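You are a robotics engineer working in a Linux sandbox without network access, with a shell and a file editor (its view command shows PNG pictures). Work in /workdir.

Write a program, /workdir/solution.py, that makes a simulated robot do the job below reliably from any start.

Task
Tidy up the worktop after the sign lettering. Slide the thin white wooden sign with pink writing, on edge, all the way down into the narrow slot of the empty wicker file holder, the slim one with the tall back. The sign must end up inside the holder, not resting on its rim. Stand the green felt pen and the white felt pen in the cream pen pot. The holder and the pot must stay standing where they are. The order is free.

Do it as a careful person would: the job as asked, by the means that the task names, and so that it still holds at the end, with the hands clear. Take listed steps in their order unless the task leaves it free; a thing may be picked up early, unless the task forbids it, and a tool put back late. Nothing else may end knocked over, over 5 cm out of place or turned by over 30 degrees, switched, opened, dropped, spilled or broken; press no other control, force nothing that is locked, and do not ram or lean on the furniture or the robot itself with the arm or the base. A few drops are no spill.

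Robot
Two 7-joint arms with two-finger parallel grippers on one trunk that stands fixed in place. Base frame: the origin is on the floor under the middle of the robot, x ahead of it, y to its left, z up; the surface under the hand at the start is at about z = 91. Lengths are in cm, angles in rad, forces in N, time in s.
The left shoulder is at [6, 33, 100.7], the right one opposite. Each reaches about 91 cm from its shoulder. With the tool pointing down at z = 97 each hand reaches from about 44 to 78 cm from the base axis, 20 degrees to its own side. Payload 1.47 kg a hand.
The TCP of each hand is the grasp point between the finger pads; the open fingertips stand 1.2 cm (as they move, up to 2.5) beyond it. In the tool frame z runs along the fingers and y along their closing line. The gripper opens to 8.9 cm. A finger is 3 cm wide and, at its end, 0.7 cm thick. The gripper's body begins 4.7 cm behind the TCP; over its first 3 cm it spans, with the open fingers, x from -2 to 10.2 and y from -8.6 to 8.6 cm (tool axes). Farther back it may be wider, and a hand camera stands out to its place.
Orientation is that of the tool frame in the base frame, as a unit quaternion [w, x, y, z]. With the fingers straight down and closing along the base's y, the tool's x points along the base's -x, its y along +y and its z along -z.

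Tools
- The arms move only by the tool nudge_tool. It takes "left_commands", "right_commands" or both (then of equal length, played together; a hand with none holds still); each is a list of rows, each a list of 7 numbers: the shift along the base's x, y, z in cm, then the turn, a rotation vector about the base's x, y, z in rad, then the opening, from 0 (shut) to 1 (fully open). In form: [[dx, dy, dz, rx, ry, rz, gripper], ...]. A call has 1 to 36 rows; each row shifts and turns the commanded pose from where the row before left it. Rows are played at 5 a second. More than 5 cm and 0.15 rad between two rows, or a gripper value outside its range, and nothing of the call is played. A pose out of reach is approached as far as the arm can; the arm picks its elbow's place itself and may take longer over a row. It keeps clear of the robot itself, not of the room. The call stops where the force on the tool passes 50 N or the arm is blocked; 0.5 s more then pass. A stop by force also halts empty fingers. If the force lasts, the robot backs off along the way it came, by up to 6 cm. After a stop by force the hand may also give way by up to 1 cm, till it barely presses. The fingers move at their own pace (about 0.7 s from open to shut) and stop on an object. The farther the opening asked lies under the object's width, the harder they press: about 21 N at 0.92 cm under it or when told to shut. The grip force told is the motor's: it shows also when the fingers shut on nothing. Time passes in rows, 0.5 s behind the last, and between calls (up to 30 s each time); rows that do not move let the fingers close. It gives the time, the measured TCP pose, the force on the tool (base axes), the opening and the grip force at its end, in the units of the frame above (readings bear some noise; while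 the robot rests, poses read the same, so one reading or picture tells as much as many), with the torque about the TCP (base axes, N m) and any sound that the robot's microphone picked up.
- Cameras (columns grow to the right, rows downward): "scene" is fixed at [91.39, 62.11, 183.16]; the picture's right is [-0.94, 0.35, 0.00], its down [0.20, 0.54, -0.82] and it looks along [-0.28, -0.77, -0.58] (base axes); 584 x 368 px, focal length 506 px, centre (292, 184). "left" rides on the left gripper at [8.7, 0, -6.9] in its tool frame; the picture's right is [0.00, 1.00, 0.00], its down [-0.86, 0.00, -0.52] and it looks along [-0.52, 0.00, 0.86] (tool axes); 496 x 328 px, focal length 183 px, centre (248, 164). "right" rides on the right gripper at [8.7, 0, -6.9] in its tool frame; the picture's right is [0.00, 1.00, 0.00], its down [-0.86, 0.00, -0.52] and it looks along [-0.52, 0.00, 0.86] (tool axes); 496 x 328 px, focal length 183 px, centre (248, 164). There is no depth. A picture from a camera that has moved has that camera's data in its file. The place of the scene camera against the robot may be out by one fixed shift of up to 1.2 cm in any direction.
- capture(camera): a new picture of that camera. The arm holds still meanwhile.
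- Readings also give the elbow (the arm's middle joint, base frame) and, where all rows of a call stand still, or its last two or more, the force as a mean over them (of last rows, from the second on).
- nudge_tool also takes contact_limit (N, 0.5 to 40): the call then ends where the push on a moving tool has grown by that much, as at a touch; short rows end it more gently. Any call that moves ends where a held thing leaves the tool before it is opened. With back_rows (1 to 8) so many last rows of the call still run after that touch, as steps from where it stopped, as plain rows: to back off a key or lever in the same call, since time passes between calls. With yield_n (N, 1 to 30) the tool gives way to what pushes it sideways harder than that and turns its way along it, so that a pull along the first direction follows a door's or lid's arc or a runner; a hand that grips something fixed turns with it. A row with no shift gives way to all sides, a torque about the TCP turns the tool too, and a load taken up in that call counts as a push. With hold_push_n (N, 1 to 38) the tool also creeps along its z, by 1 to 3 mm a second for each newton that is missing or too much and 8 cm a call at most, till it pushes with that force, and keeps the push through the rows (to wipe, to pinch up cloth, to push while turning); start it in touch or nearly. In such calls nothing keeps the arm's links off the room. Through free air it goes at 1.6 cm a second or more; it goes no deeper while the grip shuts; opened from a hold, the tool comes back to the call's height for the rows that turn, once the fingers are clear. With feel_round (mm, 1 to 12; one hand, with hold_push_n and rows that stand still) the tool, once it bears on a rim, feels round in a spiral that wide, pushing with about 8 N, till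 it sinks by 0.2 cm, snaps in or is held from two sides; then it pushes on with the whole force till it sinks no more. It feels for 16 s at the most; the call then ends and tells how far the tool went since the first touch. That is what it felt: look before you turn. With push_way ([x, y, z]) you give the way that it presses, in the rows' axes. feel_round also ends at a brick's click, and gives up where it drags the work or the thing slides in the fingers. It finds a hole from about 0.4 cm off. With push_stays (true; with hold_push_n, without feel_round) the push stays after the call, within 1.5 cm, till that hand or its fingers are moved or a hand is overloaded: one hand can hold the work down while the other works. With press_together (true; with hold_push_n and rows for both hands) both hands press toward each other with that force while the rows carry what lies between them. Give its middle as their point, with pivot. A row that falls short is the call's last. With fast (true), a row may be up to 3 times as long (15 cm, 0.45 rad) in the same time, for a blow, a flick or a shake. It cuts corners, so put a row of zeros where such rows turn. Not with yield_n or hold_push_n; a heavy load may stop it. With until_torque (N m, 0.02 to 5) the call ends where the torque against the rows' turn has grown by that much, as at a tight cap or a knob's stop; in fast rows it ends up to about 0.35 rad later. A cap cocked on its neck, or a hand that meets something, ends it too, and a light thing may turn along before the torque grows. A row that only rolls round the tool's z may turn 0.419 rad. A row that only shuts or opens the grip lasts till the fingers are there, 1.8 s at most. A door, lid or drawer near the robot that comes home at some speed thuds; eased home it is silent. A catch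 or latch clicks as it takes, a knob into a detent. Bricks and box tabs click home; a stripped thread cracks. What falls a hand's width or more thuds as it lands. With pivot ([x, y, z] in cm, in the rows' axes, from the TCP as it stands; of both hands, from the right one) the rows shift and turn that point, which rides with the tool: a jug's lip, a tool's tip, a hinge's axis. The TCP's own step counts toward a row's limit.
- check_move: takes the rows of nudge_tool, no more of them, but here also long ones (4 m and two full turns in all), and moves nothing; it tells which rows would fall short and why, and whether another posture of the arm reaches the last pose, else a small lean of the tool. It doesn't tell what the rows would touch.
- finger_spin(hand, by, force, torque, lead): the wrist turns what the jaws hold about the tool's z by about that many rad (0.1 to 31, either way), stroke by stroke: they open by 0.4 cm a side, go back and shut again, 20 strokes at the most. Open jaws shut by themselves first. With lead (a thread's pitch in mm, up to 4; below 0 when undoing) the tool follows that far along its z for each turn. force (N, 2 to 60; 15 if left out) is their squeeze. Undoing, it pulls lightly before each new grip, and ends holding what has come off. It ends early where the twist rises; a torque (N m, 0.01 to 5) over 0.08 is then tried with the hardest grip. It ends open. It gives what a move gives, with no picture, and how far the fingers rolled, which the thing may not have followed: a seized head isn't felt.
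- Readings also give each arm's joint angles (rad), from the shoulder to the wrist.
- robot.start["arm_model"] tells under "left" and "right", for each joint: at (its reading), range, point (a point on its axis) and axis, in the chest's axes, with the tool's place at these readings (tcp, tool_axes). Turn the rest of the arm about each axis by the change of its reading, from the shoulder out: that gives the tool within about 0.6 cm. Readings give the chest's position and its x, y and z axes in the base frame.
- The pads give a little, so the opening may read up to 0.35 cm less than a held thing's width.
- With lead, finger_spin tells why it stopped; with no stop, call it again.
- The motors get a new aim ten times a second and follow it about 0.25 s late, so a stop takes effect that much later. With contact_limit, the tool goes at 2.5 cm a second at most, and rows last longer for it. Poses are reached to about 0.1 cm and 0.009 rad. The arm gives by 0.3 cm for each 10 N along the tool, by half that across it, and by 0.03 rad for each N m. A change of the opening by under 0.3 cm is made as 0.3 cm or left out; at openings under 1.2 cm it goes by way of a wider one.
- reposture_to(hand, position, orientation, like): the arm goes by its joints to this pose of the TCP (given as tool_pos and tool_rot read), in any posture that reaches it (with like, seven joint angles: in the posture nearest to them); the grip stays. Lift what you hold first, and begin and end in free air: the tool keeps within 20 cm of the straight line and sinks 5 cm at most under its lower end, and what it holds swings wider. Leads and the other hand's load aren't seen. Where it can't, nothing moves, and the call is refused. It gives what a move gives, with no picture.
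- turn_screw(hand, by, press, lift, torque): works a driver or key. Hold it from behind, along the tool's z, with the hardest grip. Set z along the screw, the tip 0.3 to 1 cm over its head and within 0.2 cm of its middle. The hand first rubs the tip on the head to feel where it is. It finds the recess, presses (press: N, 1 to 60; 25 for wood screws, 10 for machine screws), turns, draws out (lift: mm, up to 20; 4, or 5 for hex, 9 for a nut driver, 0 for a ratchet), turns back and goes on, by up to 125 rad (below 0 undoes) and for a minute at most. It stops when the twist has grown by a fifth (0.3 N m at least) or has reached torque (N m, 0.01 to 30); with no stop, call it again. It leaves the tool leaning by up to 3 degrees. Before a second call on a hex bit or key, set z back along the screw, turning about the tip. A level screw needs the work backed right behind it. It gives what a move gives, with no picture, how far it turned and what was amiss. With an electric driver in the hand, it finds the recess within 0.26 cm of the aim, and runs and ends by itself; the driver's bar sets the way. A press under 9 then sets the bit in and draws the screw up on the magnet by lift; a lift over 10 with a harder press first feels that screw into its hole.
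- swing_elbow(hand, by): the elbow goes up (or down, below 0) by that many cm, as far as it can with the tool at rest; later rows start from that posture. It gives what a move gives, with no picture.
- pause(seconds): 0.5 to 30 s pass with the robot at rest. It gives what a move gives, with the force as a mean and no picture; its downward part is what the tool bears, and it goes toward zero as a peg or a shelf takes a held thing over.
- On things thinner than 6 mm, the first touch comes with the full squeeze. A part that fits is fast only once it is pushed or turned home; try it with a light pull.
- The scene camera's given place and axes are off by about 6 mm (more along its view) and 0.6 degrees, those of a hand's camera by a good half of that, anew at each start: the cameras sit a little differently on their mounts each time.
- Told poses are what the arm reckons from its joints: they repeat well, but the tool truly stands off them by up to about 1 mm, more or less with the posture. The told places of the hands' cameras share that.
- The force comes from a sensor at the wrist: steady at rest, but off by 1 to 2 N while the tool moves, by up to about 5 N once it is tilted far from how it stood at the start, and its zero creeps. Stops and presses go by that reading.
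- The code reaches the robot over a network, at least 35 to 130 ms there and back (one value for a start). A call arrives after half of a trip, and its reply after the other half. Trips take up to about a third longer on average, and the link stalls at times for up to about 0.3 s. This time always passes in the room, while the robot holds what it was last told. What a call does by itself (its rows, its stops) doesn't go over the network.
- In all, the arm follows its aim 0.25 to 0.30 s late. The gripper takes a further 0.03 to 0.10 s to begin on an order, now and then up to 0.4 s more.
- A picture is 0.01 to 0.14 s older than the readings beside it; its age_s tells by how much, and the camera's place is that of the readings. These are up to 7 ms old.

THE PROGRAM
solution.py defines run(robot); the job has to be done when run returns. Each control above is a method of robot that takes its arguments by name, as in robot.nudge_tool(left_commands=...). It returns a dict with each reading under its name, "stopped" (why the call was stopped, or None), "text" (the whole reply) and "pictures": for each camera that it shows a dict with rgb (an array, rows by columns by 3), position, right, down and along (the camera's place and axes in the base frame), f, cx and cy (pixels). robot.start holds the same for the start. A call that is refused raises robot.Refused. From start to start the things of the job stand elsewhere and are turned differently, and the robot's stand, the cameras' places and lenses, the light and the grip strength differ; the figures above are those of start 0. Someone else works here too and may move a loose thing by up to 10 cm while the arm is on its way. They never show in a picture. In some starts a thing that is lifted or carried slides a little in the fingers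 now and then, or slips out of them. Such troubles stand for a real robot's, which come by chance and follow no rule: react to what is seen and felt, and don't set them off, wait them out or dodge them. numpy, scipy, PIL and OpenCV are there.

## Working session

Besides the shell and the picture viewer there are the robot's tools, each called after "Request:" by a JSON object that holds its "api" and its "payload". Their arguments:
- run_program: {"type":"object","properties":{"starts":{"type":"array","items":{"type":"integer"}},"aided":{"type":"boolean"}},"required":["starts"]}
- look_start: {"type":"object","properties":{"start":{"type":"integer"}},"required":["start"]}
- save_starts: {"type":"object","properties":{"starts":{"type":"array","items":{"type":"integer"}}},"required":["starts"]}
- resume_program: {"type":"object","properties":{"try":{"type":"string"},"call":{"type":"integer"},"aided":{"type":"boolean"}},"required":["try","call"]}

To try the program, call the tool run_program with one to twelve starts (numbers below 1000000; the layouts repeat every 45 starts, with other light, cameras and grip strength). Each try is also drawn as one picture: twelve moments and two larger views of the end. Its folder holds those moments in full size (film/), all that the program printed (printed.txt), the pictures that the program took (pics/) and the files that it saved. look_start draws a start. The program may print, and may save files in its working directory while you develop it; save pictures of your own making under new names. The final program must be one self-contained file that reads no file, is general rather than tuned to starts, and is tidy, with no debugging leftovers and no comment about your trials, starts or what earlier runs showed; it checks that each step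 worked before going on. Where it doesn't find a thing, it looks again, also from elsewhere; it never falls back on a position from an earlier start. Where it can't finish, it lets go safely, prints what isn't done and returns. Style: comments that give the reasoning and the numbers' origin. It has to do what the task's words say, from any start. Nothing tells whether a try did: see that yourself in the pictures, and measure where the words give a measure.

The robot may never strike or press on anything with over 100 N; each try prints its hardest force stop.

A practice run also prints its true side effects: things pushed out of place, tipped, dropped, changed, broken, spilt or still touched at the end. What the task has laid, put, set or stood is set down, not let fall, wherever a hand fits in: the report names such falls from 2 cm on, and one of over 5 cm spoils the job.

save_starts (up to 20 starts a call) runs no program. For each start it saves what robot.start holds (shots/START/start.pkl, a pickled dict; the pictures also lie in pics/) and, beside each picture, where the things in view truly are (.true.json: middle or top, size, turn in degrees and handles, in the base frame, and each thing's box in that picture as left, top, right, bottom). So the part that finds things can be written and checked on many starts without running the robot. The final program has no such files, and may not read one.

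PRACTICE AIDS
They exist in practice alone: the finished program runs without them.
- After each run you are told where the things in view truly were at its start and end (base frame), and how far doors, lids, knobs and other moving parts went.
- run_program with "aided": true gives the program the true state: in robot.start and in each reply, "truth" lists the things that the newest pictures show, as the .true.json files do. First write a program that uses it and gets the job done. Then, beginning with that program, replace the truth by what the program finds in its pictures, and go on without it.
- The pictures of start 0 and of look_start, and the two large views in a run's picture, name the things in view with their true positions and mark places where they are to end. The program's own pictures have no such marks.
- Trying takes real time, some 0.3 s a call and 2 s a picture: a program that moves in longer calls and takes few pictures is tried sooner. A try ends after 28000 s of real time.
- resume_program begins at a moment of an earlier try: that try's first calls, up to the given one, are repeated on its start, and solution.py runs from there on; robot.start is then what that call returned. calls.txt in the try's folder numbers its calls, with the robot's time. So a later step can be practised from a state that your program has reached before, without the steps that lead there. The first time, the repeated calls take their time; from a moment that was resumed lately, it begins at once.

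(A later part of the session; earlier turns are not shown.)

View /workdir/dev/m.png

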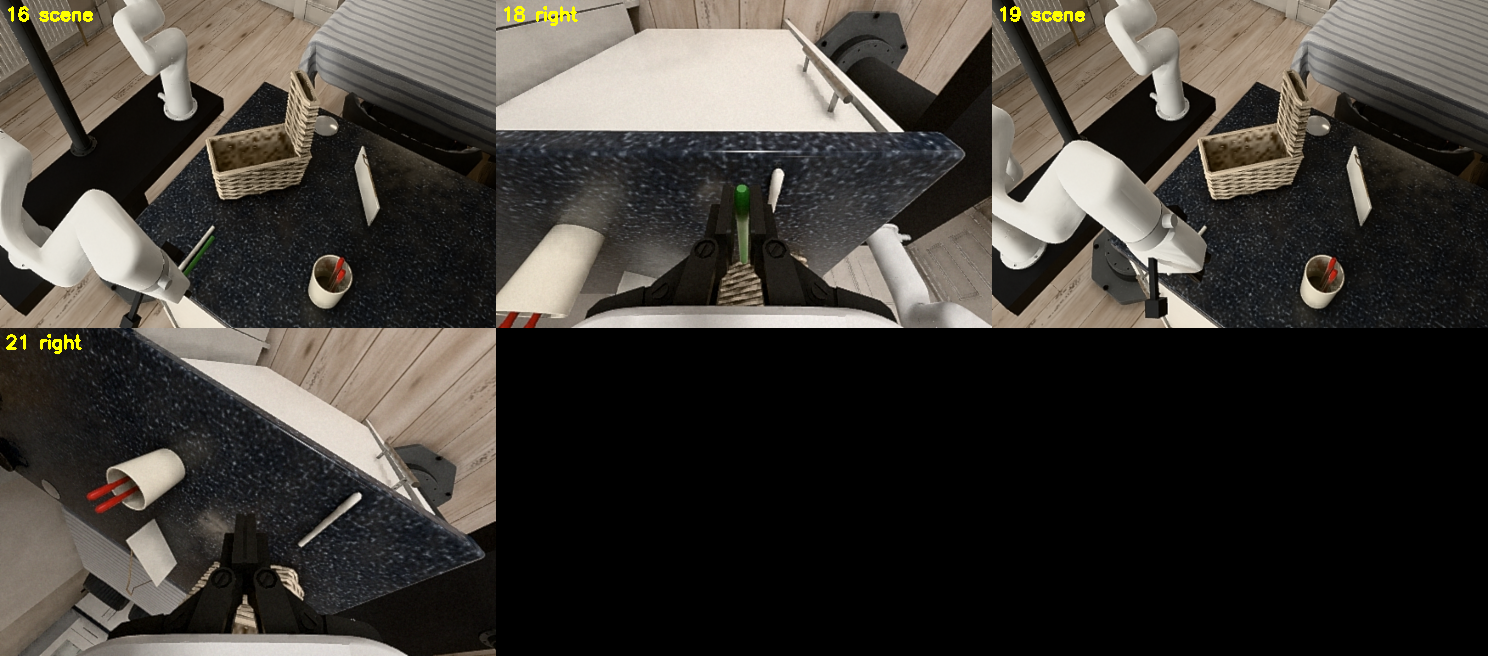

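```bash
cd /workdir; ls; ls dev dev/src; wc -l dev/src/*; cat dev/mk.sh dev/pr.sh
```

```text
dev
pics
runs
shots
solution.py
start0
dev:
base.py
bk.py
common.py
fitgeo.py
found.pkl
kin.py
layouts.py
lib.py
m.png
m1.png
m2.png
m3.png
mk.sh
mont.py
pr.sh
showlog.py
src
src_v1
summ.py
t1.py
t10.py
t11.py
t12.py
t13.py
t14.py
t15.py
t16.py
t17.py
t18.py
t19.py
t2.py
t20.py
t21.py
t3.py
t4.py
t5.py
t6.py
t7.py
t8.py
t9.py
x1.py
x2.py
x3.py
x4.py
x5.py
x6.py
x7.py

dev/src:
a_core.py
b_view.py
c_things.py
d_plan.py
e_robot.py
f_scene.py
g_job.py
x_survey.py
z_dev.py
  260 dev/src/a_core.py
  119 dev/src/b_view.py
  215 dev/src/c_things.py
  230 dev/src/d_plan.py
   75 dev/src/e_robot.py
  190 dev/src/f_scene.py
  260 dev/src/g_job.py
   36 dev/src/x_survey.py
   47 dev/src/z_dev.py
 1432 total
#!/bin/sh
cd /workdir; cat dev/src/[a-w]_*.py dev/src/z_dev.py $1 > solution.py; python -c "import ast;ast.parse(open('solution.py').read())" && (python -m pyflakes solution.py 2>/dev/null | head)
#!/bin/sh
# print the newest run's log for a start
d=$(ls -d /workdir/runs/*_start$1 | tail -1); echo $d; sed 's/  */ /g' $d/printed.txt | grep -v -E "${2:-^NOTHING}" | cut -c1-${3:-210}
```

```bash
cd /workdir; cat dev/src/a_core.py dev/src/b_view.py
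```

```text
import itertools
from collections import Counter, namedtuple

import cv2
import numpy as np
from scipy.ndimage import map_coordinates
from scipy.optimize import least_squares
from scipy.sparse.csgraph import dijkstra
from scipy.spatial import KDTree
from scipy.spatial.transform import Rotation

TOP = 91.0  # height of the worktop
HANDS = ("left", "right")
OTHER = {"left": "right", "right": "left"}
X, Y, Z = 0, 1, 2


class Trouble(Exception):
    """A step did not work out; the message says what was seen or felt."""


# ---------------------------------------------------------------- frames
# A pose is a 4 x 4 matrix (cm). Leading array axes hold many poses at once.

def shift(v):
    v = np.asarray(v, float)
    pose = np.zeros(v.shape[:-1] + (4, 4)) + np.eye(4)
    pose[..., :3, 3] = v
    return pose


def turn(axis, angle):
    angle = np.asarray(angle, float)
    pose = np.zeros(angle.shape + (4, 4)) + np.eye(4)
    i, j = (axis + 1) % 3, (axis + 2) % 3
    pose[..., i, i] = pose[..., j, j] = np.cos(angle)
    pose[..., j, i] = np.sin(angle)
    pose[..., i, j] = -np.sin(angle)
    return pose


def twist(six):
    """The pose that shifts by six[:3] and turns by the rotation vector six[3:]."""
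    pose = shift(six[:3])
    pose[:3, :3] = Rotation.from_rotvec(six[3:]).as_matrix()
    return pose


def inverse(pose):
    return np.linalg.inv(pose)


def place(pose, points):
    """Points given in a pose's own axes, in the axes that the pose is given in."""
    return np.asarray(points, float) @ np.swapaxes(pose[..., :3, :3], -1, -2) + pose[..., None, :3, 3]


def unit(v):
    v = np.asarray(v, float)
    return v / np.maximum(np.linalg.norm(v, axis=-1, keepdims=True), 1e-9)


def difference(start, end):
    """Shift and rotation vector, in base axes, that lead from one pose to another."""
    spin = Rotation.from_matrix(end[..., :3, :3] @ np.swapaxes(start[..., :3, :3], -1, -2))
    return end[..., :3, 3] - start[..., :3, 3], spin.as_rotvec()


def apart(a, b):
    """The distance and the angle between two poses."""
    return tuple(np.linalg.norm(part, axis=-1) for part in difference(a, b))


def raised(pose, height):
    return shift((0, 0, height)) @ pose


def aim(position, z, y):
    """The pose at a position whose z axis is z and whose y axis is nearest to y."""
    z = unit(z)
    x = unit(np.cross(y, z))
    pose = shift(position)
    pose[:3, :3] = np.stack([x, np.cross(z, x), z], 1)
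    return pose


def box(pose, low, high):
    """An obstacle: the matrix that takes base points to its middle, and its half sizes."""
    low, high = np.array(low, float), np.array(high, float)
    return inverse(pose @ shift((low + high) / 2)), (high - low) / 2


def box_gap(obstacle, points):
    """Distance of points from a box, below zero inside it."""
    to_box, half = obstacle
    out = np.abs(points @ to_box[:3, :3].T + to_box[:3, 3]) - half
    beyond = np.maximum(out, 0)
    deepest = np.maximum(np.maximum(out[..., X], out[..., Y]), out[..., Z])
    return np.sqrt(np.einsum("...i,...i", beyond, beyond)) + np.minimum(deepest, 0)


# ---------------------------------------------------------------- the arms
# Link lengths as in robot.start["arm_model"]; the left arm counts its odd joints backward.
SHOULDER = {"left": np.array([6.0, 33.0, 100.7]), "right": np.array([6.0, -33.0, 100.7])}
SENSE = {"left": np.array([-1.0, 1, -1, 1, -1, 1, -1]), "right": np.ones(7)}
UPPER, FORE, WRIST = np.array([5.25, 0, 29.3]), np.array([-7.75, 0, 34.25]), np.array([-7.6, 0, 24.7])
NONE = np.zeros(3)
CHAIN = ((NONE, Z), (NONE, Y), (NONE, Z), (UPPER, Y), (FORE, Z), (NONE, Y), (WRIST, Z))
# Joint ranges used here. They end short of the stops, of the straight elbow (0.4)
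# and of the bends at which the hand would meet its own arm.
Q_LOW = np.array([-2.9, -1.9, -2.9, 0.58, -2.9, -1.45, -2.85])
Q_HIGH = np.array([2.9, 1.9, 2.9, 2.75, 2.9, 2.6, 2.85])
FULL_OPEN = 8.88

# Balls (x, y, z, radius) that cover the links, keyed by the joint whose frame they ride in.
# They are sized on pictures of the robot and err on the large side.
LINK_BALLS = {
    2: np.array([(0, 0, 9, 10.5), (0, 0, 16, 9), (1.5, 0, 23, 8)]),
    3: np.array([(0, 0, 0, 9.5), (-5, 0, 5, 8.5), (-7.75, 0, 12, 6), (-7.75, 0, 17, 6),
                 (-7.75, 0, 22, 6.5), (-7.75, 0, 28, 7)]),
    5: np.array([(0, 0, 0, 7.3), (-3.5, 0, 1, 6.3), (-7.6, 0, -0.5, 5.3), (-7.6, 0, 4, 5)]),
}
# The same links and the hand as boxes, for the arm that stands still.
LINK_BOXES = {2: ((-9, -11, -8), (12, 11, 36)), 3: ((-14, -9, -7), (6, 9, 40)),
              5: ((-13, -8, -7), (6, 8, 10)), 6: ((-11.5, -8.7, -16), (6, 8.7, 2.5))}
MAST = box(np.eye(4), (-15, -5, 70), (-5, 5, 200))  # the post between the shoulders


def joint_frames(hand, q):
    q = np.asarray(q, float) * SENSE[hand]
    frames, pose = [], shift(SHOULDER[hand])
    for i, (offset, axis) in enumerate(CHAIN):
        pose = pose @ shift(offset) @ turn(axis, q[..., i])
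        frames.append(pose)
    return frames


def tool_at(hand, q):
    return joint_frames(hand, q)[6] @ turn(Z, np.pi)


def postures(hand, pose, count=58):
    """All joint angles that reach a tool pose, easiest first, for `count` angles of the last joint.

    That angle fixes the wrist, the wrist's distance fixes the elbow's bend, and the
    remaining joints follow with two choices each at wrist and shoulder.
    """
    q7 = np.linspace(Q_LOW[6], Q_HIGH[6], count)
    wrist = pose @ turn(Z, np.pi - q7) @ shift(-WRIST)
    home = place(inverse(wrist), [SHOULDER[hand]])[:, 0]
    a, b = np.linalg.norm(UPPER), np.linalg.norm(FORE)
    cosine = ((home ** 2).sum(1) - a * a - b * b) / (2 * a * b)
    q4 = np.arccos(np.clip(cosine, -1, 1)) + np.arccos(UPPER @ FORE / (a * b))
    back = -FORE - place(turn(Y, -q4), [UPPER])[:, 0]
    ratio = back[:, Z] / np.hypot(home[:, X], home[:, Z])
    solved = (np.abs(cosine) < 1) & (np.abs(ratio) < 1)
    found = [np.zeros((0, 7))]
    for bend in (1, -1) if solved.any() else ():
        q6 = bend * np.arccos(np.clip(ratio, -1, 1)) - np.arctan2(home[:, X], home[:, Z])
        bent = place(turn(Y, q6), home[:, None])[:, 0]
        q5 = np.arctan2(back[:, Y], back[:, X]) - np.arctan2(bent[:, Y], bent[:, X])
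        upper = wrist @ turn(Y, -q6) @ turn(Z, -q5) @ turn(Y, -q4)
        for lean in (1, -1):
            q1 = np.arctan2(lean * upper[:, 1, 2], lean * upper[:, 0, 2])
            q2 = lean * np.arccos(np.clip(upper[:, 2, 2], -1, 1))
            q3 = np.arctan2(lean * upper[:, 2, 1], -lean * upper[:, 2, 0])
            q = np.stack([q1, q2, q3, q4, q5, q6, q7], 1)
            q = ((q + np.pi) % (2 * np.pi) - np.pi) * SENSE[hand]
            found.append(q[solved & in_range(q)])
    found = np.concatenate(found)
    return found[np.argsort(strain(found))]


def stretch(hand, tools):
    """The least distance from shoulder to wrist with which tool poses can be reached."""
    home = place(inverse(tools), [SHOULDER[hand]])[..., 0, :]
    return np.hypot(np.hypot(home[..., X], home[..., Y]) + WRIST[X], home[..., Z] + WRIST[Z])


def in_range(q):
    return ((q >= Q_LOW) & (q <= Q_HIGH)).all(-1)


def strain(q):
    """How awkward a posture is: near the ends of the ranges, stretched, or twisted."""
    near_end = np.maximum(0.5 - np.minimum(q - Q_LOW, Q_HIGH - q), 0)
    straight_wrist = np.maximum(0.3 - np.abs(q[..., 5]), 0)
    twisted = q ** 2 @ np.array([0.25, 0.05, 0.3, 0, 0.1, 0, 0.05])
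    return 10 * (near_end ** 2).sum(-1) + 8 * straight_wrist ** 2 + twisted


def follow(hand, q, goal, steps):
    """The postures passed on a straight move to a pose, and whether it gets there.

    The controller takes the smallest joint change for each step, and so does this.
    """
    path = [q]
    for left in list(range(steps, 0, -1)) + [1]:
        frames = joint_frames(hand, q)
        tool = frames[6] @ turn(Z, np.pi)
        error = np.concatenate(difference(tool, goal), -1) / left
        axes = np.stack([f[..., :3, axis] for f, (_, axis) in zip(frames, CHAIN)], -2) * SENSE[hand][:, None]
        levers = tool[..., None, :3, 3] - np.stack([f[..., :3, 3] for f in frames], -2)
        effect = np.concatenate([np.cross(axes, levers), axes], -1)
        square = np.swapaxes(effect, -1, -2) @ effect + 1e-4 * np.eye(6)
        q = q + np.clip((effect @ np.linalg.solve(square, error[..., None]))[..., 0], -0.4, 0.4)
        path.append(q)
    path = np.stack(path, -2)
    distance, angle = apart(tool_at(hand, q), goal)
    return path, (distance < 0.1) & (angle < 0.01) & in_range(path[..., 1:, :]).all(-1)


def fingertip(width):
    """How far the fingertips stand beyond the TCP: they swing on 5.5 cm links."""
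    return np.sqrt(5.5 ** 2 - (width / 2 - 0.9) ** 2) - 3.0


def hand_balls(width):
    """Balls that cover fingers, links, body and camera, in the tool frame."""
    tip = fingertip(width)
    balls = [(0, 0, -16, 4.8), (9.2, 0, -7.7, 2.5), (6, 0, -10.5, 1.4), (-4.2, 0, -9.3, 2.9)]
    for side in (1, -1):
        balls += [(0, side * 2.4, -6, 3), (0, side * 2, -9.5, 3.6), (0, side * 1.7, -12.5, 4),
                  (0, side * (4.2 + 0.3 * width), tip - 7.3, 1.9), (0, side * (width / 2 + 1.8), tip - 5.9, 1.6)]
        # A finger is 0.7 cm thick for its last 1.8 cm, and 1.3 cm up to its link.
        for xs, out, back, radius in (((-1.05, 0, 1.05), 0.33, (0.5, 1.4), 0.5), ((-0.8, 0.8), 0.62, (2.4, 3.5), 0.75),
                                      ((-0.7, 0.7), 1.0, (4.7,), 0.95)):
            balls += [(x, side * (width / 2 + out), tip - z, radius) for x in xs for z in back]
    return np.array(balls)


def arm_balls(hand, q, on_tool):
    """Centres and radii of all balls of an arm; `on_tool` are those that ride with the tool."""
    frames = joint_frames(hand, q)
    parts = [(frames[i], balls) for i, balls in LINK_BALLS.items()]
    parts.append((frames[6] @ turn(Z, np.pi), on_tool))
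    return (np.concatenate([place(frame, balls[:, :3]) for frame, balls in parts], -2),
            np.concatenate([balls[:, 3] for _, balls in parts]))


def arm_boxes(hand, q):
    frames = joint_frames(hand, q)
    return [box(frames[i], *corners) for i, corners in LINK_BOXES.items()]


def clearance(hand, q, on_tool, obstacles):
    """Least gap between an arm and the obstacles, the mast and its own foot.

    Fingers have to come very near the worktop, so there each ball only has to
    stay off by a share of its size; one that does not makes the gap negative.
    """
    centres, radii = arm_balls(hand, q, on_tool)
    height = centres[..., Z] - 1.15 * radii - TOP
    gap = np.where(height < 0, height, np.inf)
    gap[..., 0] = np.inf  # the shoulder is behind the worktop's edge
    for obstacle in obstacles + [MAST]:
        gap = np.minimum(gap, box_gap(obstacle, centres) - radii)
    foot = box(shift(SHOULDER[hand]), (-10, -12, -30), (10, 12, 10))
    outer = slice(len(LINK_BALLS[2]) + len(LINK_BALLS[3]), None)
    return np.minimum(gap.min(-1), (box_gap(foot, centres[..., outer, :]) - radii[outer]).min(-1))


# ---------------------------------------------------------------- pictures

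class View:
    """One picture with its camera, and with the pixels that the robot covers marked."""

    def __init__(self, name, picture, mounts, robot_balls):
        self.name, self.mounts = name, mounts
        self.told = aim(picture["position"], picture["along"], picture["down"])
        self.focal, self.centre = picture["f"], np.array([picture["cx"], picture["cy"]])
        self.rgb = np.asarray(picture["rgb"], np.float32)
        self.grey = self.rgb.mean(2)
        self.size = np.array(self.grey.shape[::-1])
        self.robot = self._covered_by(*robot_balls)
        self.tints = {}

    def camera(self, mount=None):
        return self.told @ twist(self.mounts[self.name] if mount is None else mount)

    def project(self, points):
        """Pixel places of points; those behind the camera fall far outside the picture."""
        camera = self.camera()
        local = (points - camera[:3, 3]) @ camera[:3, :3]
        return self.centre + self.focal * local[..., :2] / np.maximum(local[..., 2:], 1e-3)

    def rays(self, pixels, mount=None):
        local = np.concatenate([(pixels - self.centre) / self.focal, np.ones(pixels.shape[:-1] + (1,))], -1)
        return unit(local @ self.camera(mount)[:3, :3].T)

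    def on_worktop(self, pixels, mount=None):
        eye, rays = self.camera(mount)[:3, 3], self.rays(pixels, mount)
        return eye[:2] + rays[..., :2] * (TOP - eye[Z]) / rays[..., 2:]

    def read(self, image, pixels, outside):
        """The nearest pixels' values, and `outside` beyond the picture's border."""
        index = np.clip(pixels, 0, self.size - 1).astype(int)
        within = (pixels[..., 0] > 1) & (pixels[..., 1] > 1)
        within &= (pixels[..., 0] < self.size[0] - 1) & (pixels[..., 1] < self.size[1] - 1)
        return np.where(within, image[index[..., 1], index[..., 0]], outside)

    def _covered_by(self, centres, radii):
        columns, rows = np.meshgrid(*[np.arange(1, n, 2.0) for n in self.size])
        offsets = centres - self.camera()[:3, 3]
        distance = np.linalg.norm(offsets, axis=1)
        seen = distance > radii + 1.5  # leaves out the camera's own housing
        widths = np.sqrt(1 - ((radii[seen] + 0.15) / distance[seen]) ** 2)
        covered = (self.rays(np.stack([columns, rows], -1)) @ unit(offsets[seen]).T > widths).any(-1)
        return cv2.resize(covered.astype(np.uint8), tuple(self.size), interpolation=cv2.INTER_NEAREST) > 0


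def floor_grid(step):
    """Points on the worktop's plane over all that the arms can reach."""
    x, y = np.meshgrid(np.arange(22, 104, step), np.arange(-78, 56, step), indexing="ij")
    return np.stack([x, y, np.full_like(x, TOP)], -1)


def speckle_matches(views):
    """Pairs of pixels in which two pictures show the same speckles of the worktop.

    Each picture is redrawn as if seen from straight above, where 6 cm patches of
    the pattern look alike and lie at most 2.6 cm apart.
    """
    step, half, reach = 0.2, 15, 13
    grid = floor_grid(step)
    flats = []
    for view in views:
        pixels = view.project(grid)
        log = np.log(view.grey + 10)
        flat = cv2.remap(log, (pixels - 0.5).astype(np.float32), None, cv2.INTER_CUBIC)
        fine = cv2.GaussianBlur(flat, (0, 0), 0.8) - cv2.GaussianBlur(flat, (0, 0), 3)
        bare = view.read(~view.robot & (cv2.blur(view.grey, (5, 5)) < 100), pixels, False)
        flats.append((fine, cv2.erode(bare.astype(np.uint8), np.ones((2 * half + 5,) * 2))))
    matches = []
    border = half + reach
    for a, b in itertools.combinations(range(len(views)), 2):
        (fine_a, bare_a), (fine_b, bare_b) = flats[a], flats[b]
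        pairs = []
        for i, j in itertools.product(*[range(border, n - border, 20) for n in fine_a.shape]):
            if not (bare_a[i, j] and bare_b[i, j]):
                continue
            likeness = cv2.matchTemplate(fine_b[i - border:i + border + 1, j - border:j + border + 1],
                                         fine_a[i - half:i + half + 1, j - half:j + half + 1], cv2.TM_CCOEFF_NORMED)
            m, n = np.unravel_index(likeness.argmax(), likeness.shape)
            if likeness[m, n] > 0.55 and 0 < m < 2 * reach and 0 < n < 2 * reach:
                moved = [m + summit(*likeness[m - 1:m + 2, n]) - reach, n + summit(*likeness[m, n - 1:n + 2]) - reach, 0]
                pairs.append((grid[i, j], grid[i, j] + step * np.array(moved)))
        if len(pairs) >= 4:
            pairs = np.array(pairs)
            matches.append((views[a], views[a].project(pairs[:, 0]), views[b], views[b].project(pairs[:, 1])))
    return matches


def summit(before, at, after):
    """Where the parabola through three evenly spaced values peaks, from the middle one."""
    return np.clip((after - before) / np.maximum(4 * at - 2 * before - 2 * after, 1e-9), -0.5, 0.5)


def calibrate(views, mounts):
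    """Finds how each camera really sits, since all must see each speckle at the same place.

    Returns the places of the matched speckles, which are surely bare worktop.
    """
    matches = speckle_matches(views)
    names = list(mounts)
    # The stated errors: about 0.35 cm and 0.35 degrees on a hand, and more for the scene camera.
    spread = np.array([[1.2] * 3 + [0.011] * 3 if name == "scene" else [0.35] * 3 + [0.006] * 3 for name in names])

    def misfit(values):
        trial = dict(zip(names, values.reshape(-1, 6) * spread))
        apart = [a.on_worktop(in_a, trial[a.name]) - b.on_worktop(in_b, trial[b.name])
                 for a, in_a, b, in_b in matches]
        return np.concatenate([gap.ravel() / 0.15 for gap in apart] + [values])

    values = np.zeros(spread.size)
    for scale in (5.0, 1.0):
        values = least_squares(misfit, values, loss="cauchy", f_scale=scale).x
    mounts.update(zip(names, values.reshape(-1, 6) * spread))
    return np.concatenate([a.on_worktop(in_a) for a, in_a, _, _ in matches] + [np.zeros((0, 2))])
```

```bash
cd /workdir; cat dev/src/c_things.py dev/src/d_plan.py
```

```text
# ---------------------------------------------------------------- the things and how to find them

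def oblong(x, y_low, y_high, z):
    return np.array([(x, y_low, z), (x, y_high, z), (-x, y_high, z), (-x, y_low, z)], float)


def rod(start, end, radius, sides):
    """A round bar as its two end rings."""
    start, end = np.array(start, float), np.array(end, float)
    angles = np.linspace(0, 2 * np.pi, sides, endpoint=False)
    ring = radius * np.stack([np.cos(angles), np.sin(angles), np.zeros(sides)], 1)
    return tuple(place(aim(point, end - start, (0.1, 1, 0)), ring) for point in (start, end))


class Shape:
    """A thing as convex solids, each spanned by two rings of corners, with points along its edges."""

    def __init__(self, solids, spacing, roughness):
        self.roughness = roughness  # cm by which the real outline wanders from the model's
        self.corners = [np.concatenate(rings) for rings in solids]
        self.planes, samples = [], []
        for low, high in solids:
            count, middle = len(low), (low + high).mean(0) / 2
            after = np.roll(np.arange(count), -1)
            normals = unit(np.vstack([np.cross(low[after] - low, high - low),
                                      [np.cross(ring[1] - ring[0], ring[2] - ring[1]) for ring in (low, high)]]))
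            anchors = np.vstack([low, low[0], high[0]])
            normals *= np.sign(((anchors - middle) * normals).sum(1))[:, None]
            self.planes.append((normals, (anchors * normals).sum(1)))
            for i, j in enumerate(after):
                for a, b, face in ((low[i], low[j], count), (high[i], high[j], count + 1), (low[j], high[j], j)):
                    parts = max(1, round(np.linalg.norm(b - a) / spacing))
                    samples += [(a + (b - a) * (k + 0.5) / parts, unit(b - a), normals[i], normals[face], middle)
                                for k in range(parts)]
        self.samples = np.array(samples).swapaxes(0, 1)

    def gap(self, points):
        """About how far points lie outside the shape."""
        return np.min([(points @ normals.T - offsets).max(-1) for normals, offsets in self.planes], 0)

    def outline(self, pose, eye):
        """Points where the sight grazes the shape, the way outward there, and the half width behind them."""
        points, along, face_a, face_b, middles = self.samples
        sight = points - place(inverse(pose), [eye])
        grazed = (sight * face_a).sum(1) * (sight * face_b).sum(1) < 0
        outward = unit(np.cross(along, sight))[grazed]
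        depth = ((points - middles)[grazed] * outward).sum(1)
        return place(pose, points[grazed]), (outward * np.sign(depth)[:, None]) @ pose[:3, :3].T, np.abs(depth)


# Sizes in cm, measured on the things. The sign's origin is the middle of its lower edge, with x
# along it. Its stiff cord hanger leans backward (+y) and ends in a narrow neck from KNEE to CROWN.
BOARD = (9.0, 0.3, 8.5)
ROOT, KNEE, CROWN = np.array([6.1, -0.07, 8.5]), np.array([1.18, 2.12, 13.65]), np.array([1.15, 3.3, 15.15])
MIRRORED = np.array([-1, 1, 1])
CORD = [(ROOT, KNEE), (KNEE, CROWN), (CROWN, CROWN * MIRRORED),
        (CROWN * MIRRORED, KNEE * MIRRORED), (KNEE * MIRRORED, ROOT * MIRRORED)]
SIGN = Shape([tuple(oblong(BOARD[X], -BOARD[Y], BOARD[Y], z) for z in (0, BOARD[Z]))]
             + [rod(a, b, 0.17, 4) for a, b in CORD], 0.8, 0.03)
# The holder's origin is the middle of its foot; its slot runs along y toward the tall back.
RIM, BACK_TOP, HOLDER_FLOOR = 13.0, 30.0, 0.6
HOLDER = Shape([(oblong(4.6, -10.87, 10.87, 0), oblong(5.88, -12.08, 12.08, RIM)),
                (oblong(5.45, 8.7, 11.45, RIM), oblong(5.2, 8.65, 11.4, BACK_TOP))], 0.8, 0.2)
POT_RADIUS, POT_HEIGHT, POT_FLOOR = 4.1, 10.2, 0.4
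POT = Shape([(rod(NONE, (0, 0, 1), 3.65, 24)[0], rod(NONE, (0, 0, POT_HEIGHT), POT_RADIUS, 24)[1])], 0.8, 0.05)
PEN_RADIUS, PEN_HALF = 0.55, 7.1  # a pen's origin is its middle, with z along it
PEN = Shape([rod((0, 0, -PEN_HALF), (0, 0, PEN_HALF), PEN_RADIUS, 8)], 0.8, 0.05)


def tint(view, colour):
    """How strongly each pixel shows a colour: 0 is not at all, 1 surely. "pale" is whatever outshines the worktop."""
    if colour not in view.tints:
        red, green, blue = cv2.split(view.rgb)
        if colour == "green":
            strength = ((green - np.maximum(red, blue)) / (green + 20) - 0.04) / 0.25
        elif colour == "red":
            strength = ((red - np.maximum(green, blue)) / (red + 20) - 0.25) / 0.3
        elif colour == "white":  # only good for comparing neighbours: cream and wicker are less blue
            strength = np.log((blue + 10) ** 2 / (red + 10)) / 0.35
        else:
            below = view.read(np.where(view.robot, 255, red), view.project(floor_grid(2.0)), 255)
            dark = np.median(below[below < 90]) if (below < 90).any() else 40.0
            strength = (red - dark - 12) / (dark + 40)
        view.tints[colour] = strength.astype(np.float32)
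    return view.tints[colour]


def hidden(view, things):
    """Pixels that the robot or any of the (shape, pose) pairs covers."""
    mask = view.robot.astype(np.uint8)
    for shape, pose in things:
        for corners in shape.corners:
            pixels = view.project(place(pose, corners))
            if np.abs(pixels).max() < 1e4:
                cv2.fillConvexPoly(mask, cv2.convexHull(np.round(16 * pixels - 8).astype(np.int32)), 1, shift=4)
    return mask > 0


def filled(views, colour, points, others):
    """How surely a thing of this colour fills each point: every picture that sees it has to agree."""
    total, count = 0.0, 0.0
    for view in views:
        image = np.where(hidden(view, others), -1, cv2.blur(tint(view, colour).clip(0, 1), (2, 2), anchor=(0, 0)))
        value = view.read(image, view.project(points) - 0.5, -1)
        total, count = total + np.where(value >= 0, np.log(np.abs(value) + 0.1), 0), count + (value >= 0)
    return np.exp((total + 0.5 * np.log(0.1)) / (count + 0.5)) - 0.1


def guesses(views, shape, colour, stance, others, near):
    """Likely poses of a thing that rests in a known stance on the worktop, turned any way.

    Level cuts through the thing must be filled, and a band round them empty.
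    """
    step, heights, stance = 0.5, stance.heights, stance.pose
    grid = floor_grid(step)
    allowed = np.linalg.norm(grid[..., :2] - near[:2, 3], axis=-1) < 12 if near is not None else True
    cuts = [filled(views, colour, grid + (0, 0, z), others).astype(np.float32) for z in heights]
    extent = np.ceil(np.linalg.norm(place(stance, np.concatenate(shape.corners))[:, :2], axis=1).max()) + 3
    x, y = np.meshgrid(*[np.arange(-extent, extent + step / 2, step)] * 2, indexing="ij")
    yaws = np.radians(np.arange(0, 360, 6) if extent > 8 else [0])
    scores = np.zeros((len(yaws),) + grid.shape[:2], np.float32)
    for score, yaw in zip(scores, yaws):
        for cut, z in zip(cuts, heights):
            gap = shape.gap(place(inverse(turn(Z, yaw) @ stance), np.stack([x, y, np.full_like(x, z)], -1)))
            inner, band = (gap < 0.15) & (gap > -2), (gap > 0.8) & (gap < 2.5)
            score += cv2.filter2D(cut, -1, inner / max(inner.sum(), 1) - band / band.sum())
    scores, poses = np.where(allowed, scores, -np.inf), []
    for _ in range(4):
        k, i, j = np.unravel_index(scores.argmax(), scores.shape)
        poses.append(shift(grid[i, j]) @ turn(Z, yaws[k]) @ stance)
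        similar = np.cos(yaws - yaws[k]) > 0.9
        scores[similar, max(i - 6, 0):i + 7, max(j - 6, 0):j + 7] = -np.inf
    return poses


def streaks(views, colour, lines, beside, others, walls=()):
    """How well each row of points stands out in a colour from the strips `beside` cm to either side.

    Near 1 means that it does so wherever the other things and the walls (boxes) let it
    be seen; plain ground gives 0 or less.
    """
    total, count = 0.0, 0.0
    for view in views:
        eye = view.camera()[:3, 3]
        sideways = unit(np.cross(lines[:, -1:] - lines[:, :1], eye - lines))
        pixels = view.project(np.array([lines + side * sideways for side in (-beside, 0, beside)]))
        seen = ~view.read(hidden(view, others), pixels, True).any(0)
        for wall in walls:
            sight = lines[..., None, :] + unit(eye - lines)[..., None, :] * np.arange(0.5, 30)[:, None]
            seen &= box_gap(wall, sight).min(-1) > 0.6
        left, middle, right = view.read(tint(view, colour).clip(0), pixels, 0)
        total = total + (np.clip(middle - np.maximum(left, right), -1, 1) * seen).sum(1)
        count = count + seen.sum(1)
    return total / (count + lines.shape[1])


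def edges(view, shape, colour, pose, others, reach):
    """Searches across the outline, `reach` cm either way, for where the colour ends.

    Returns the visible outline points, their outward ways, the size of a pixel
    there, how far out the edge lies, and how clear it is.
    """
    eye = view.camera()[:3, 3]
    points, outward, depth = shape.outline(pose, eye)
    pixel = np.linalg.norm(points - eye, axis=1) / view.focal
    beside = view.project(points + outward * np.maximum(2.5 * pixel, 0.4)[:, None])
    free = ~view.read(hidden(view, others + [(shape, pose)]), beside, True)
    free &= ~view.read(hidden(view, others), view.project(points), True)
    points, outward, depth, pixel = points[free], outward[free], depth[free], pixel[free]
    step = np.maximum(pixel / 2, reach / 12)
    offsets = step[:, None] * np.arange(-17, 18)
    across = view.project(points[:, None] + offsets[..., None] * outward[:, None]) - 0.5
    profile = map_coordinates(tint(view, colour), [across[..., 1], across[..., 0]], order=1, mode="nearest")
    weights = np.array([0.2, 0.25, 0.3, 0.25, 0, -0.25, -0.3, -0.25, -0.2])
    drop, raw_drop = np.lib.stride_tricks.sliding_window_view(np.array([profile.clip(0, 1), profile]), 9, 2) @ weights
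    offsets = offsets[:, 4:-4]
    nearness = 1 - 0.4 * (offsets / np.maximum(reach, 3 * step)[:, None]) ** 2
    best = (drop * np.maximum(nearness, 0))[:, 1:-1].argmax(1) + 1
    rows = np.arange(len(best))
    clear = drop[rows, best]
    # Clipping picks the right edge, but shifts bright ones outward; the unclipped fall tells where it is.
    near = np.abs(offsets - offsets[rows, best, None]) <= 1.2 * pixel[:, None]
    best = np.where(near, raw_drop, -np.inf)[:, 1:-1].argmax(1) + 1
    found = offsets[rows, best] + step * summit(*(raw_drop[rows, best + k] for k in (-1, 0, 1)))
    # A thing thinner than the blur of three pixels looks that wide.
    found -= np.maximum(1.5 * pixel - depth, 0) * 0.8
    return points, outward, pixel, found, clear


def fit(views, shape, colour, pose, others, freedom, pivot=None):
    """Moves a pose until the shape's outline lies on the pictures' edges.

    `freedom` gives the likely size of its shifts along and turns about the axes of
    `pivot`, by default the base axes at the thing's origin. Returns the pose, the share
    of the visible outline that has an edge under it, and that outline's point count.
    """
    pivot = shift(pose[:3, 3]) if pivot is None else pivot
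    start, amounts = inverse(pivot) @ pose, np.zeros(6)
    for reach in (1.5, 1.0, 0.6, 0.4):
        points, outward, pixel, found, clear = map(np.concatenate, zip(
            *[edges(view, shape, colour, pose, others, reach) for view in views]))
        outward = outward @ pivot[:3, :3]
        levers = place(inverse(pivot), points) - (amounts * freedom)[:3]
        effect = np.hstack([outward, np.cross(levers, outward)]) * freedom
        wanted = found + effect @ amounts
        noise = np.hypot(np.hypot(0.35 * pixel, shape.roughness), reach / 5)
        for _ in range(6):
            miss = wanted - effect @ amounts
            weight = np.clip(2.5 * clear - 0.25, 0, 1) / (noise ** 2 + miss ** 2 / 3) / 4
            amounts = np.linalg.solve(effect.T * weight @ effect + np.eye(6), effect.T * weight @ wanted)
        pose = pivot @ twist(amounts * freedom) @ start
    agree = (clear > 0.2) & (np.abs(wanted - effect @ amounts) < pixel + 2 * shape.roughness)
    return pose, agree.sum() / (len(agree) + 10), len(agree)


# ---------------------------------------------------------------- grips, places and ways

# A thing's pose where it rests, its pose clear above that, and how poor a choice the place is.
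Place = namedtuple("Place", "low high cost")
# A way for an arm to hold a thing at a place: its postures clear above, and drawn back from the grip.
Visit = namedtuple("Visit", "place cost high back")
Move = namedtuple("Move", "cost hand grip take put")
LIFT = 5.0  # how far a thing goes straight up from the worktop


class Grip:
    """A way to hold a thing: the tool's pose in the thing's frame, and the fingers' widths.

    They come `gaping` wide, shut to `held`, and let go by opening to `loose`.
    """

    def __init__(self, pose, held, gaping, loose, cost):
        self.pose, self.held, self.gaping, self.loose, self.cost = pose, held, gaping, loose, cost

    def at(self, pose):
        """The same grip, as it really sits."""
        return Grip(pose, self.held, self.gaping, self.loose, 0)


def grip_at(tips, z, y, held, gaping, loose, cost):
    return Grip(aim(tips, z, y) @ shift((0, 0, -fingertip(held))), held, gaping, loose, cost)


def sign_grips():
    """Grips on the hanger's neck, which stays above the holder's rim, and on the board's corners.

    On the neck the pads must keep off the sloping cord below, which would squeeze the sign out.
    """
    up, across = unit((CROWN - KNEE) * (0, 1, 1)), np.array([1.0, 0, 0])
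    knee, grips = KNEE * (0, 1, 1), []
    for flip in (1, -1):
        for lean in np.radians(np.arange(-100, 101, 12.5)):
            # Shut across the neck's width; an edge of the 3 cm pads crosses it 0.3 cm above the knee.
            z = np.array([0, np.sin(lean), -np.cos(lean)])
            side = np.cross(across, z)
            slant = up @ side
            offset = 1.06 * slant * side if -up @ z > abs(slant) else 1.5 * np.sign(slant) * side + 0.75 * z
            grips.append(grip_at(knee + 0.3 * up + offset, z, flip * across, 2.7, 4.2, 4.2, 0.15 * lean ** 2))
        for lean in np.radians(np.arange(-60, 61, 15)):
            # Shut flat on the neck, which lets the hand come from along the board.
            z = np.sin(lean) * across - np.cos(lean) * up
            grips.append(grip_at(knee + 1.15 * up + 1.1 * z, z, flip * np.cross(up, across), 0.4, 2.0, 2.0, 1.5))
        for lean, end in itertools.product(np.radians([0, 30, 55, 80]), (1, -1)):
            z = np.array([-end * np.sin(lean), 0, -np.cos(lean)])
            grips.append(grip_at((end * 7.9, 0, 7.2) + z, z, (0, flip, 0), 0.6, 2.6, 2.6, 1.0))
    return grips


def pen_grips():
    """Grips at the +z end of a pen that lies with its x axis down, the fingertips just off the worktop.

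    Held so, the fingers stay above the pot's rim when the pen stands on the pot's floor.
    They let go narrowly, as other pens stand close by.
    """
    grips = []
    for lean, inset in ((0, -0.2), (0.25, 0), (0.5, 0.3)):
        z, x = np.array([np.cos(lean), 0, -np.sin(lean)]), np.array([np.sin(lean), 0, np.cos(lean)])
        lowest_corner = np.array([PEN_RADIUS - 0.12, 0, PEN_HALF - inset])
        grips.append(grip_at(lowest_corner - 1.5 * x, z, (0, -1, 0), 1.0, 2.3, 1.7, 6 * lean ** 2))
    return grips


def lifts(shape, pose):
    """The places from which a thing can be lifted: a pen may be taken at either end."""
    alike = [pose, pose @ turn(X, np.pi)] if shape is PEN else [pose]
    return [Place(low, raised(low, LIFT), 0) for low in alike]


def slot_places(holder):
    """Where the sign may stand in the holder.

    The slot's floor is 19.7 by 7.2 cm and the tall back overhangs it by 1.3 cm, which
    leaves the 18 cm board little play; a little askew it has more. It enters 5 degrees
    more askew, where the slot is wider, and 0.7 cm farther from the back.
    """
    places = []
    for flip, way, (skew, cost) in itertools.product((1, -1), (1, -1), ((14, 0), (19, 0.8), (7, 1))):
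        low = holder @ shift((0, -0.55, HOLDER_FLOOR)) @ turn(Z, np.radians(90 * flip + way * skew))
        high = holder @ shift((0, -1.25, RIM + 1.2)) @ turn(Z, np.radians(90 * flip + way * (skew + 5)))
        places.append(Place(low, high, cost))
    return places


def pot_places(pot, standing):
    """Where a pen may stand in the pot, leaning on the rim and clear of the pens in it.

    A pen that leans straight outward stays as it is put; another may slide along the rim.
    """
    places = []
    rolls = turn(Z, np.radians(np.arange(0, 360, 12))) @ shift((0, 0, PEN_HALF))
    for bearing, foot, askew in itertools.product(np.radians(np.arange(0, 360, 15)), (1.0, 1.8, 2.5), (0, -0.5, 0.5)):
        # At the rim, the pen's axis is a pen's radius and 0.3 cm of play inside the 3.8 cm opening.
        low = np.array([foot * np.cos(askew), foot * np.sin(askew), POT_FLOOR])
        pose = shift(pot[:3, 3]) @ turn(Z, bearing) @ aim(low, (2.95, 0, POT_HEIGHT) - low, (0, 1, 0))
        swept = place(pose, [(0, 0, z) for z in range(15)])[:, None] + [(0, 0, z) for z in range(0, 15, 2)]
        gap = min([PEN.gap(place(inverse(pen), swept)).min() - PEN_RADIUS for pen in standing], default=2)
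        if gap > 0.4:
            cost = 3 * max(1.5 - gap, 0) ** 2 + (0.8 if foot > 2 else 0) + abs(askew)
            places += [Place(rolled, raised(rolled, 2 * PEN_HALF + 1.2), cost) for rolled in pose @ rolls]
    return places


def thing_boxes(shape, pose):
    if shape is HOLDER:
        return [box(pose, (-5.9, -12.1, 0), (-4.7, 12.1, RIM)), box(pose, (4.7, -12.1, 0), (5.9, 12.1, RIM)),
                box(pose, (-5.9, -12.1, 0), (5.9, -10.9, RIM)), box(pose, (-5.7, 8.4, 0), (5.7, 11.8, BACK_TOP))]
    if shape is POT:  # four bars that make an octagon
        return [box(pose @ turn(Z, k * np.pi / 4), (-POT_RADIUS, -1.7, 0), (POT_RADIUS, 1.7, POT_HEIGHT))
                for k in range(4)]
    if shape is SIGN:
        return [box(pose, (-BOARD[X], -BOARD[Y], 0), BOARD), box(pose, (-5, 0, BOARD[Z]), (5, 3.4, 15.3))]
    return [box(pose, (-PEN_RADIUS, -PEN_RADIUS, -PEN_HALF), (PEN_RADIUS, PEN_RADIUS, PEN_HALF))]


def thing_balls(shape, pose):
    """A carried thing as balls."""
    if shape is SIGN:
        points = [(x, 0, z) for x in np.linspace(-8.3, 8.3, 7) for z in (0.7, 4.2, 7.8)] + [(-4, 1, 11), (4, 1, 11)]
    else:
        points = [(0, 0, z) for z in np.linspace(-6.5, 6.5, 7)]
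    return np.c_[place(pose, points), np.ones(len(points))]


def room(poses, balls, obstacles):
    """Least gap between the obstacles and balls that ride with each of the poses."""
    centres = place(poses, balls[:, :3])
    return np.min([(box_gap(obstacle, centres) - balls[:, 3]).min(-1) for obstacle in obstacles], 0)


def drawn_back(tool):
    """The pose from which the fingers go straight to a grip, and to which they leave it."""
    return raised(tool, 1.5) @ shift((0, 0, -5))


def cramped(gap):
    """The cost of passing things closely."""
    return 0.7 * np.maximum(2 - gap, 0) ** 2 + 4 * np.maximum(0.8 - gap, 0)


def promising(hand, lows, highs, costs, balls, obstacles):
    """Indices of the tool poses in reach where the hand alone has room: the best few from each direction."""
    far = np.maximum(stretch(hand, lows), stretch(hand, highs))
    index = np.flatnonzero(far < np.linalg.norm(UPPER) + np.linalg.norm(FORE))
    if not len(index):
        return []
    gap = room(lows[index], balls, obstacles)
    rank = costs[index] + cramped(gap) + 0.3 * np.maximum(far[index] - 60, 0)
    best = {}
    for i in index[gap > 0.2][np.argsort(rank[gap > 0.2])]:
        best.setdefault(tuple(np.round(lows[i, :3, 1:3] * (1, 4)).ravel()), []).append(i)
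    return [i for similar in best.values() for i in similar[:3]]


def visits(hand, grip, places, balls, obstacles):
    """The ways for an arm to hold a thing at places, such that it can go straight up, and straight back."""
    lows, highs, costs = map(np.array, zip(*places))
    lows, highs = lows @ grip.pose, highs @ grip.pose
    index, chosen = [], []
    for i in promising(hand, lows, highs, costs, balls, obstacles):
        q = postures(hand, lows[i])
        if len(q):
            q = q[clearance(hand, q, balls, obstacles) > 0.2]
        for _ in range(5):  # the easiest postures that differ clearly
            if len(q):
                index.append(i)
                chosen.append(q[0])
                q = q[np.abs(q - q[0]).max(1) > 0.45]
    if not index:
        return []
    up, can_rise = follow(hand, np.array(chosen), highs[index], 4)
    out, can_leave = follow(hand, np.array(chosen), drawn_back(lows[index]), 2)
    paths = np.concatenate([up, out], 1)
    gap = clearance(hand, paths, balls, obstacles).min(1)
    cost = costs[index] + strain(paths).max(1) + cramped(gap)
    return [Visit(places[index[k]], cost[k], up[k, -1], out[k, -1])
            for k in np.flatnonzero(can_rise & can_leave & (gap > 0.2))]


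def easiest(takes, puts):
    """The move of least cost, given the visits for each hand and grip at its two ends; None if there is none."""
    moves = [Move(take.cost + put.cost + grip.cost + 0.15 * np.abs(take.high - put.high).sum(), hand, grip, take, put)
             for hand, grip in takes for take in takes[hand, grip] for put in puts.get((hand, grip), [])]
    return min(moves, key=lambda move: move.cost, default=None)


def route(hand, start, goal, balls, obstacles, toll):
    """Postures that lead from start to goal with 3 cm of room, or as much as the two ends have.

    The shortest way through a net of postures is taken, testing its stretches only as
    they come up. `toll` tells what passing each of some tool poses costs besides.
    """
    ends = np.array([start, goal])
    end_gaps = clearance(hand, ends, balls, obstacles)
    first, last = tool_at(hand, ends)[:, :3, 3]
    chance = np.random.default_rng(0)
    share = chance.choice(np.linspace(0, 1, 7), (200, 1))
    nodes = start + share * (goal - start)
    wanted = tool_at(hand, nodes)
    wanted[:, :3, 3] = first + share * (last - first) + chance.normal(0, 6, (200, 3))
    wanted[:, Z, 3] += chance.uniform(0, 25, 200)
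    nodes = np.vstack([follow(hand, nodes, wanted, 4)[0][:, -1], nodes + chance.normal(0, 0.45, nodes.shape)])
    nodes = nodes[in_range(nodes)]
    nodes = np.vstack([ends, nodes[clearance(hand, nodes, balls, obstacles) > 1.5]])
    lengths = np.linalg.norm(nodes[:, None] - nodes, axis=-1) + 0.2
    tested = np.eye(len(nodes), dtype=bool)
    for _ in range(2000):
        total, before = dijkstra(lengths, indices=0, return_predecessors=True)
        if total[1] > 1e5:
            break
        way = [1]
        while way[0]:
            way.insert(0, before[way[0]])
        untested = [(a, b) for a, b in zip(way, way[1:]) if not tested[a, b]]
        if not untested:
            return nodes[way]
        for a, b in untested:
            passed = np.linspace(nodes[a], nodes[b], int(lengths[a, b] / 0.03))
            from_ends = np.linalg.norm(passed[:, None] - ends, axis=-1)
            needed = np.minimum((end_gaps - 0.3 + 3 * from_ends).min(1), 3)
            clear = (clearance(hand, passed, balls, obstacles) > needed).all()
            lengths[a, b] = lengths[b, a] = lengths[a, b] * (1 + toll(tool_at(hand, passed)).mean()) if clear else 1e6
            tested[a, b] = tested[b, a] = True
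    raise Trouble(f"there is no clear way for the {hand} arm")
```

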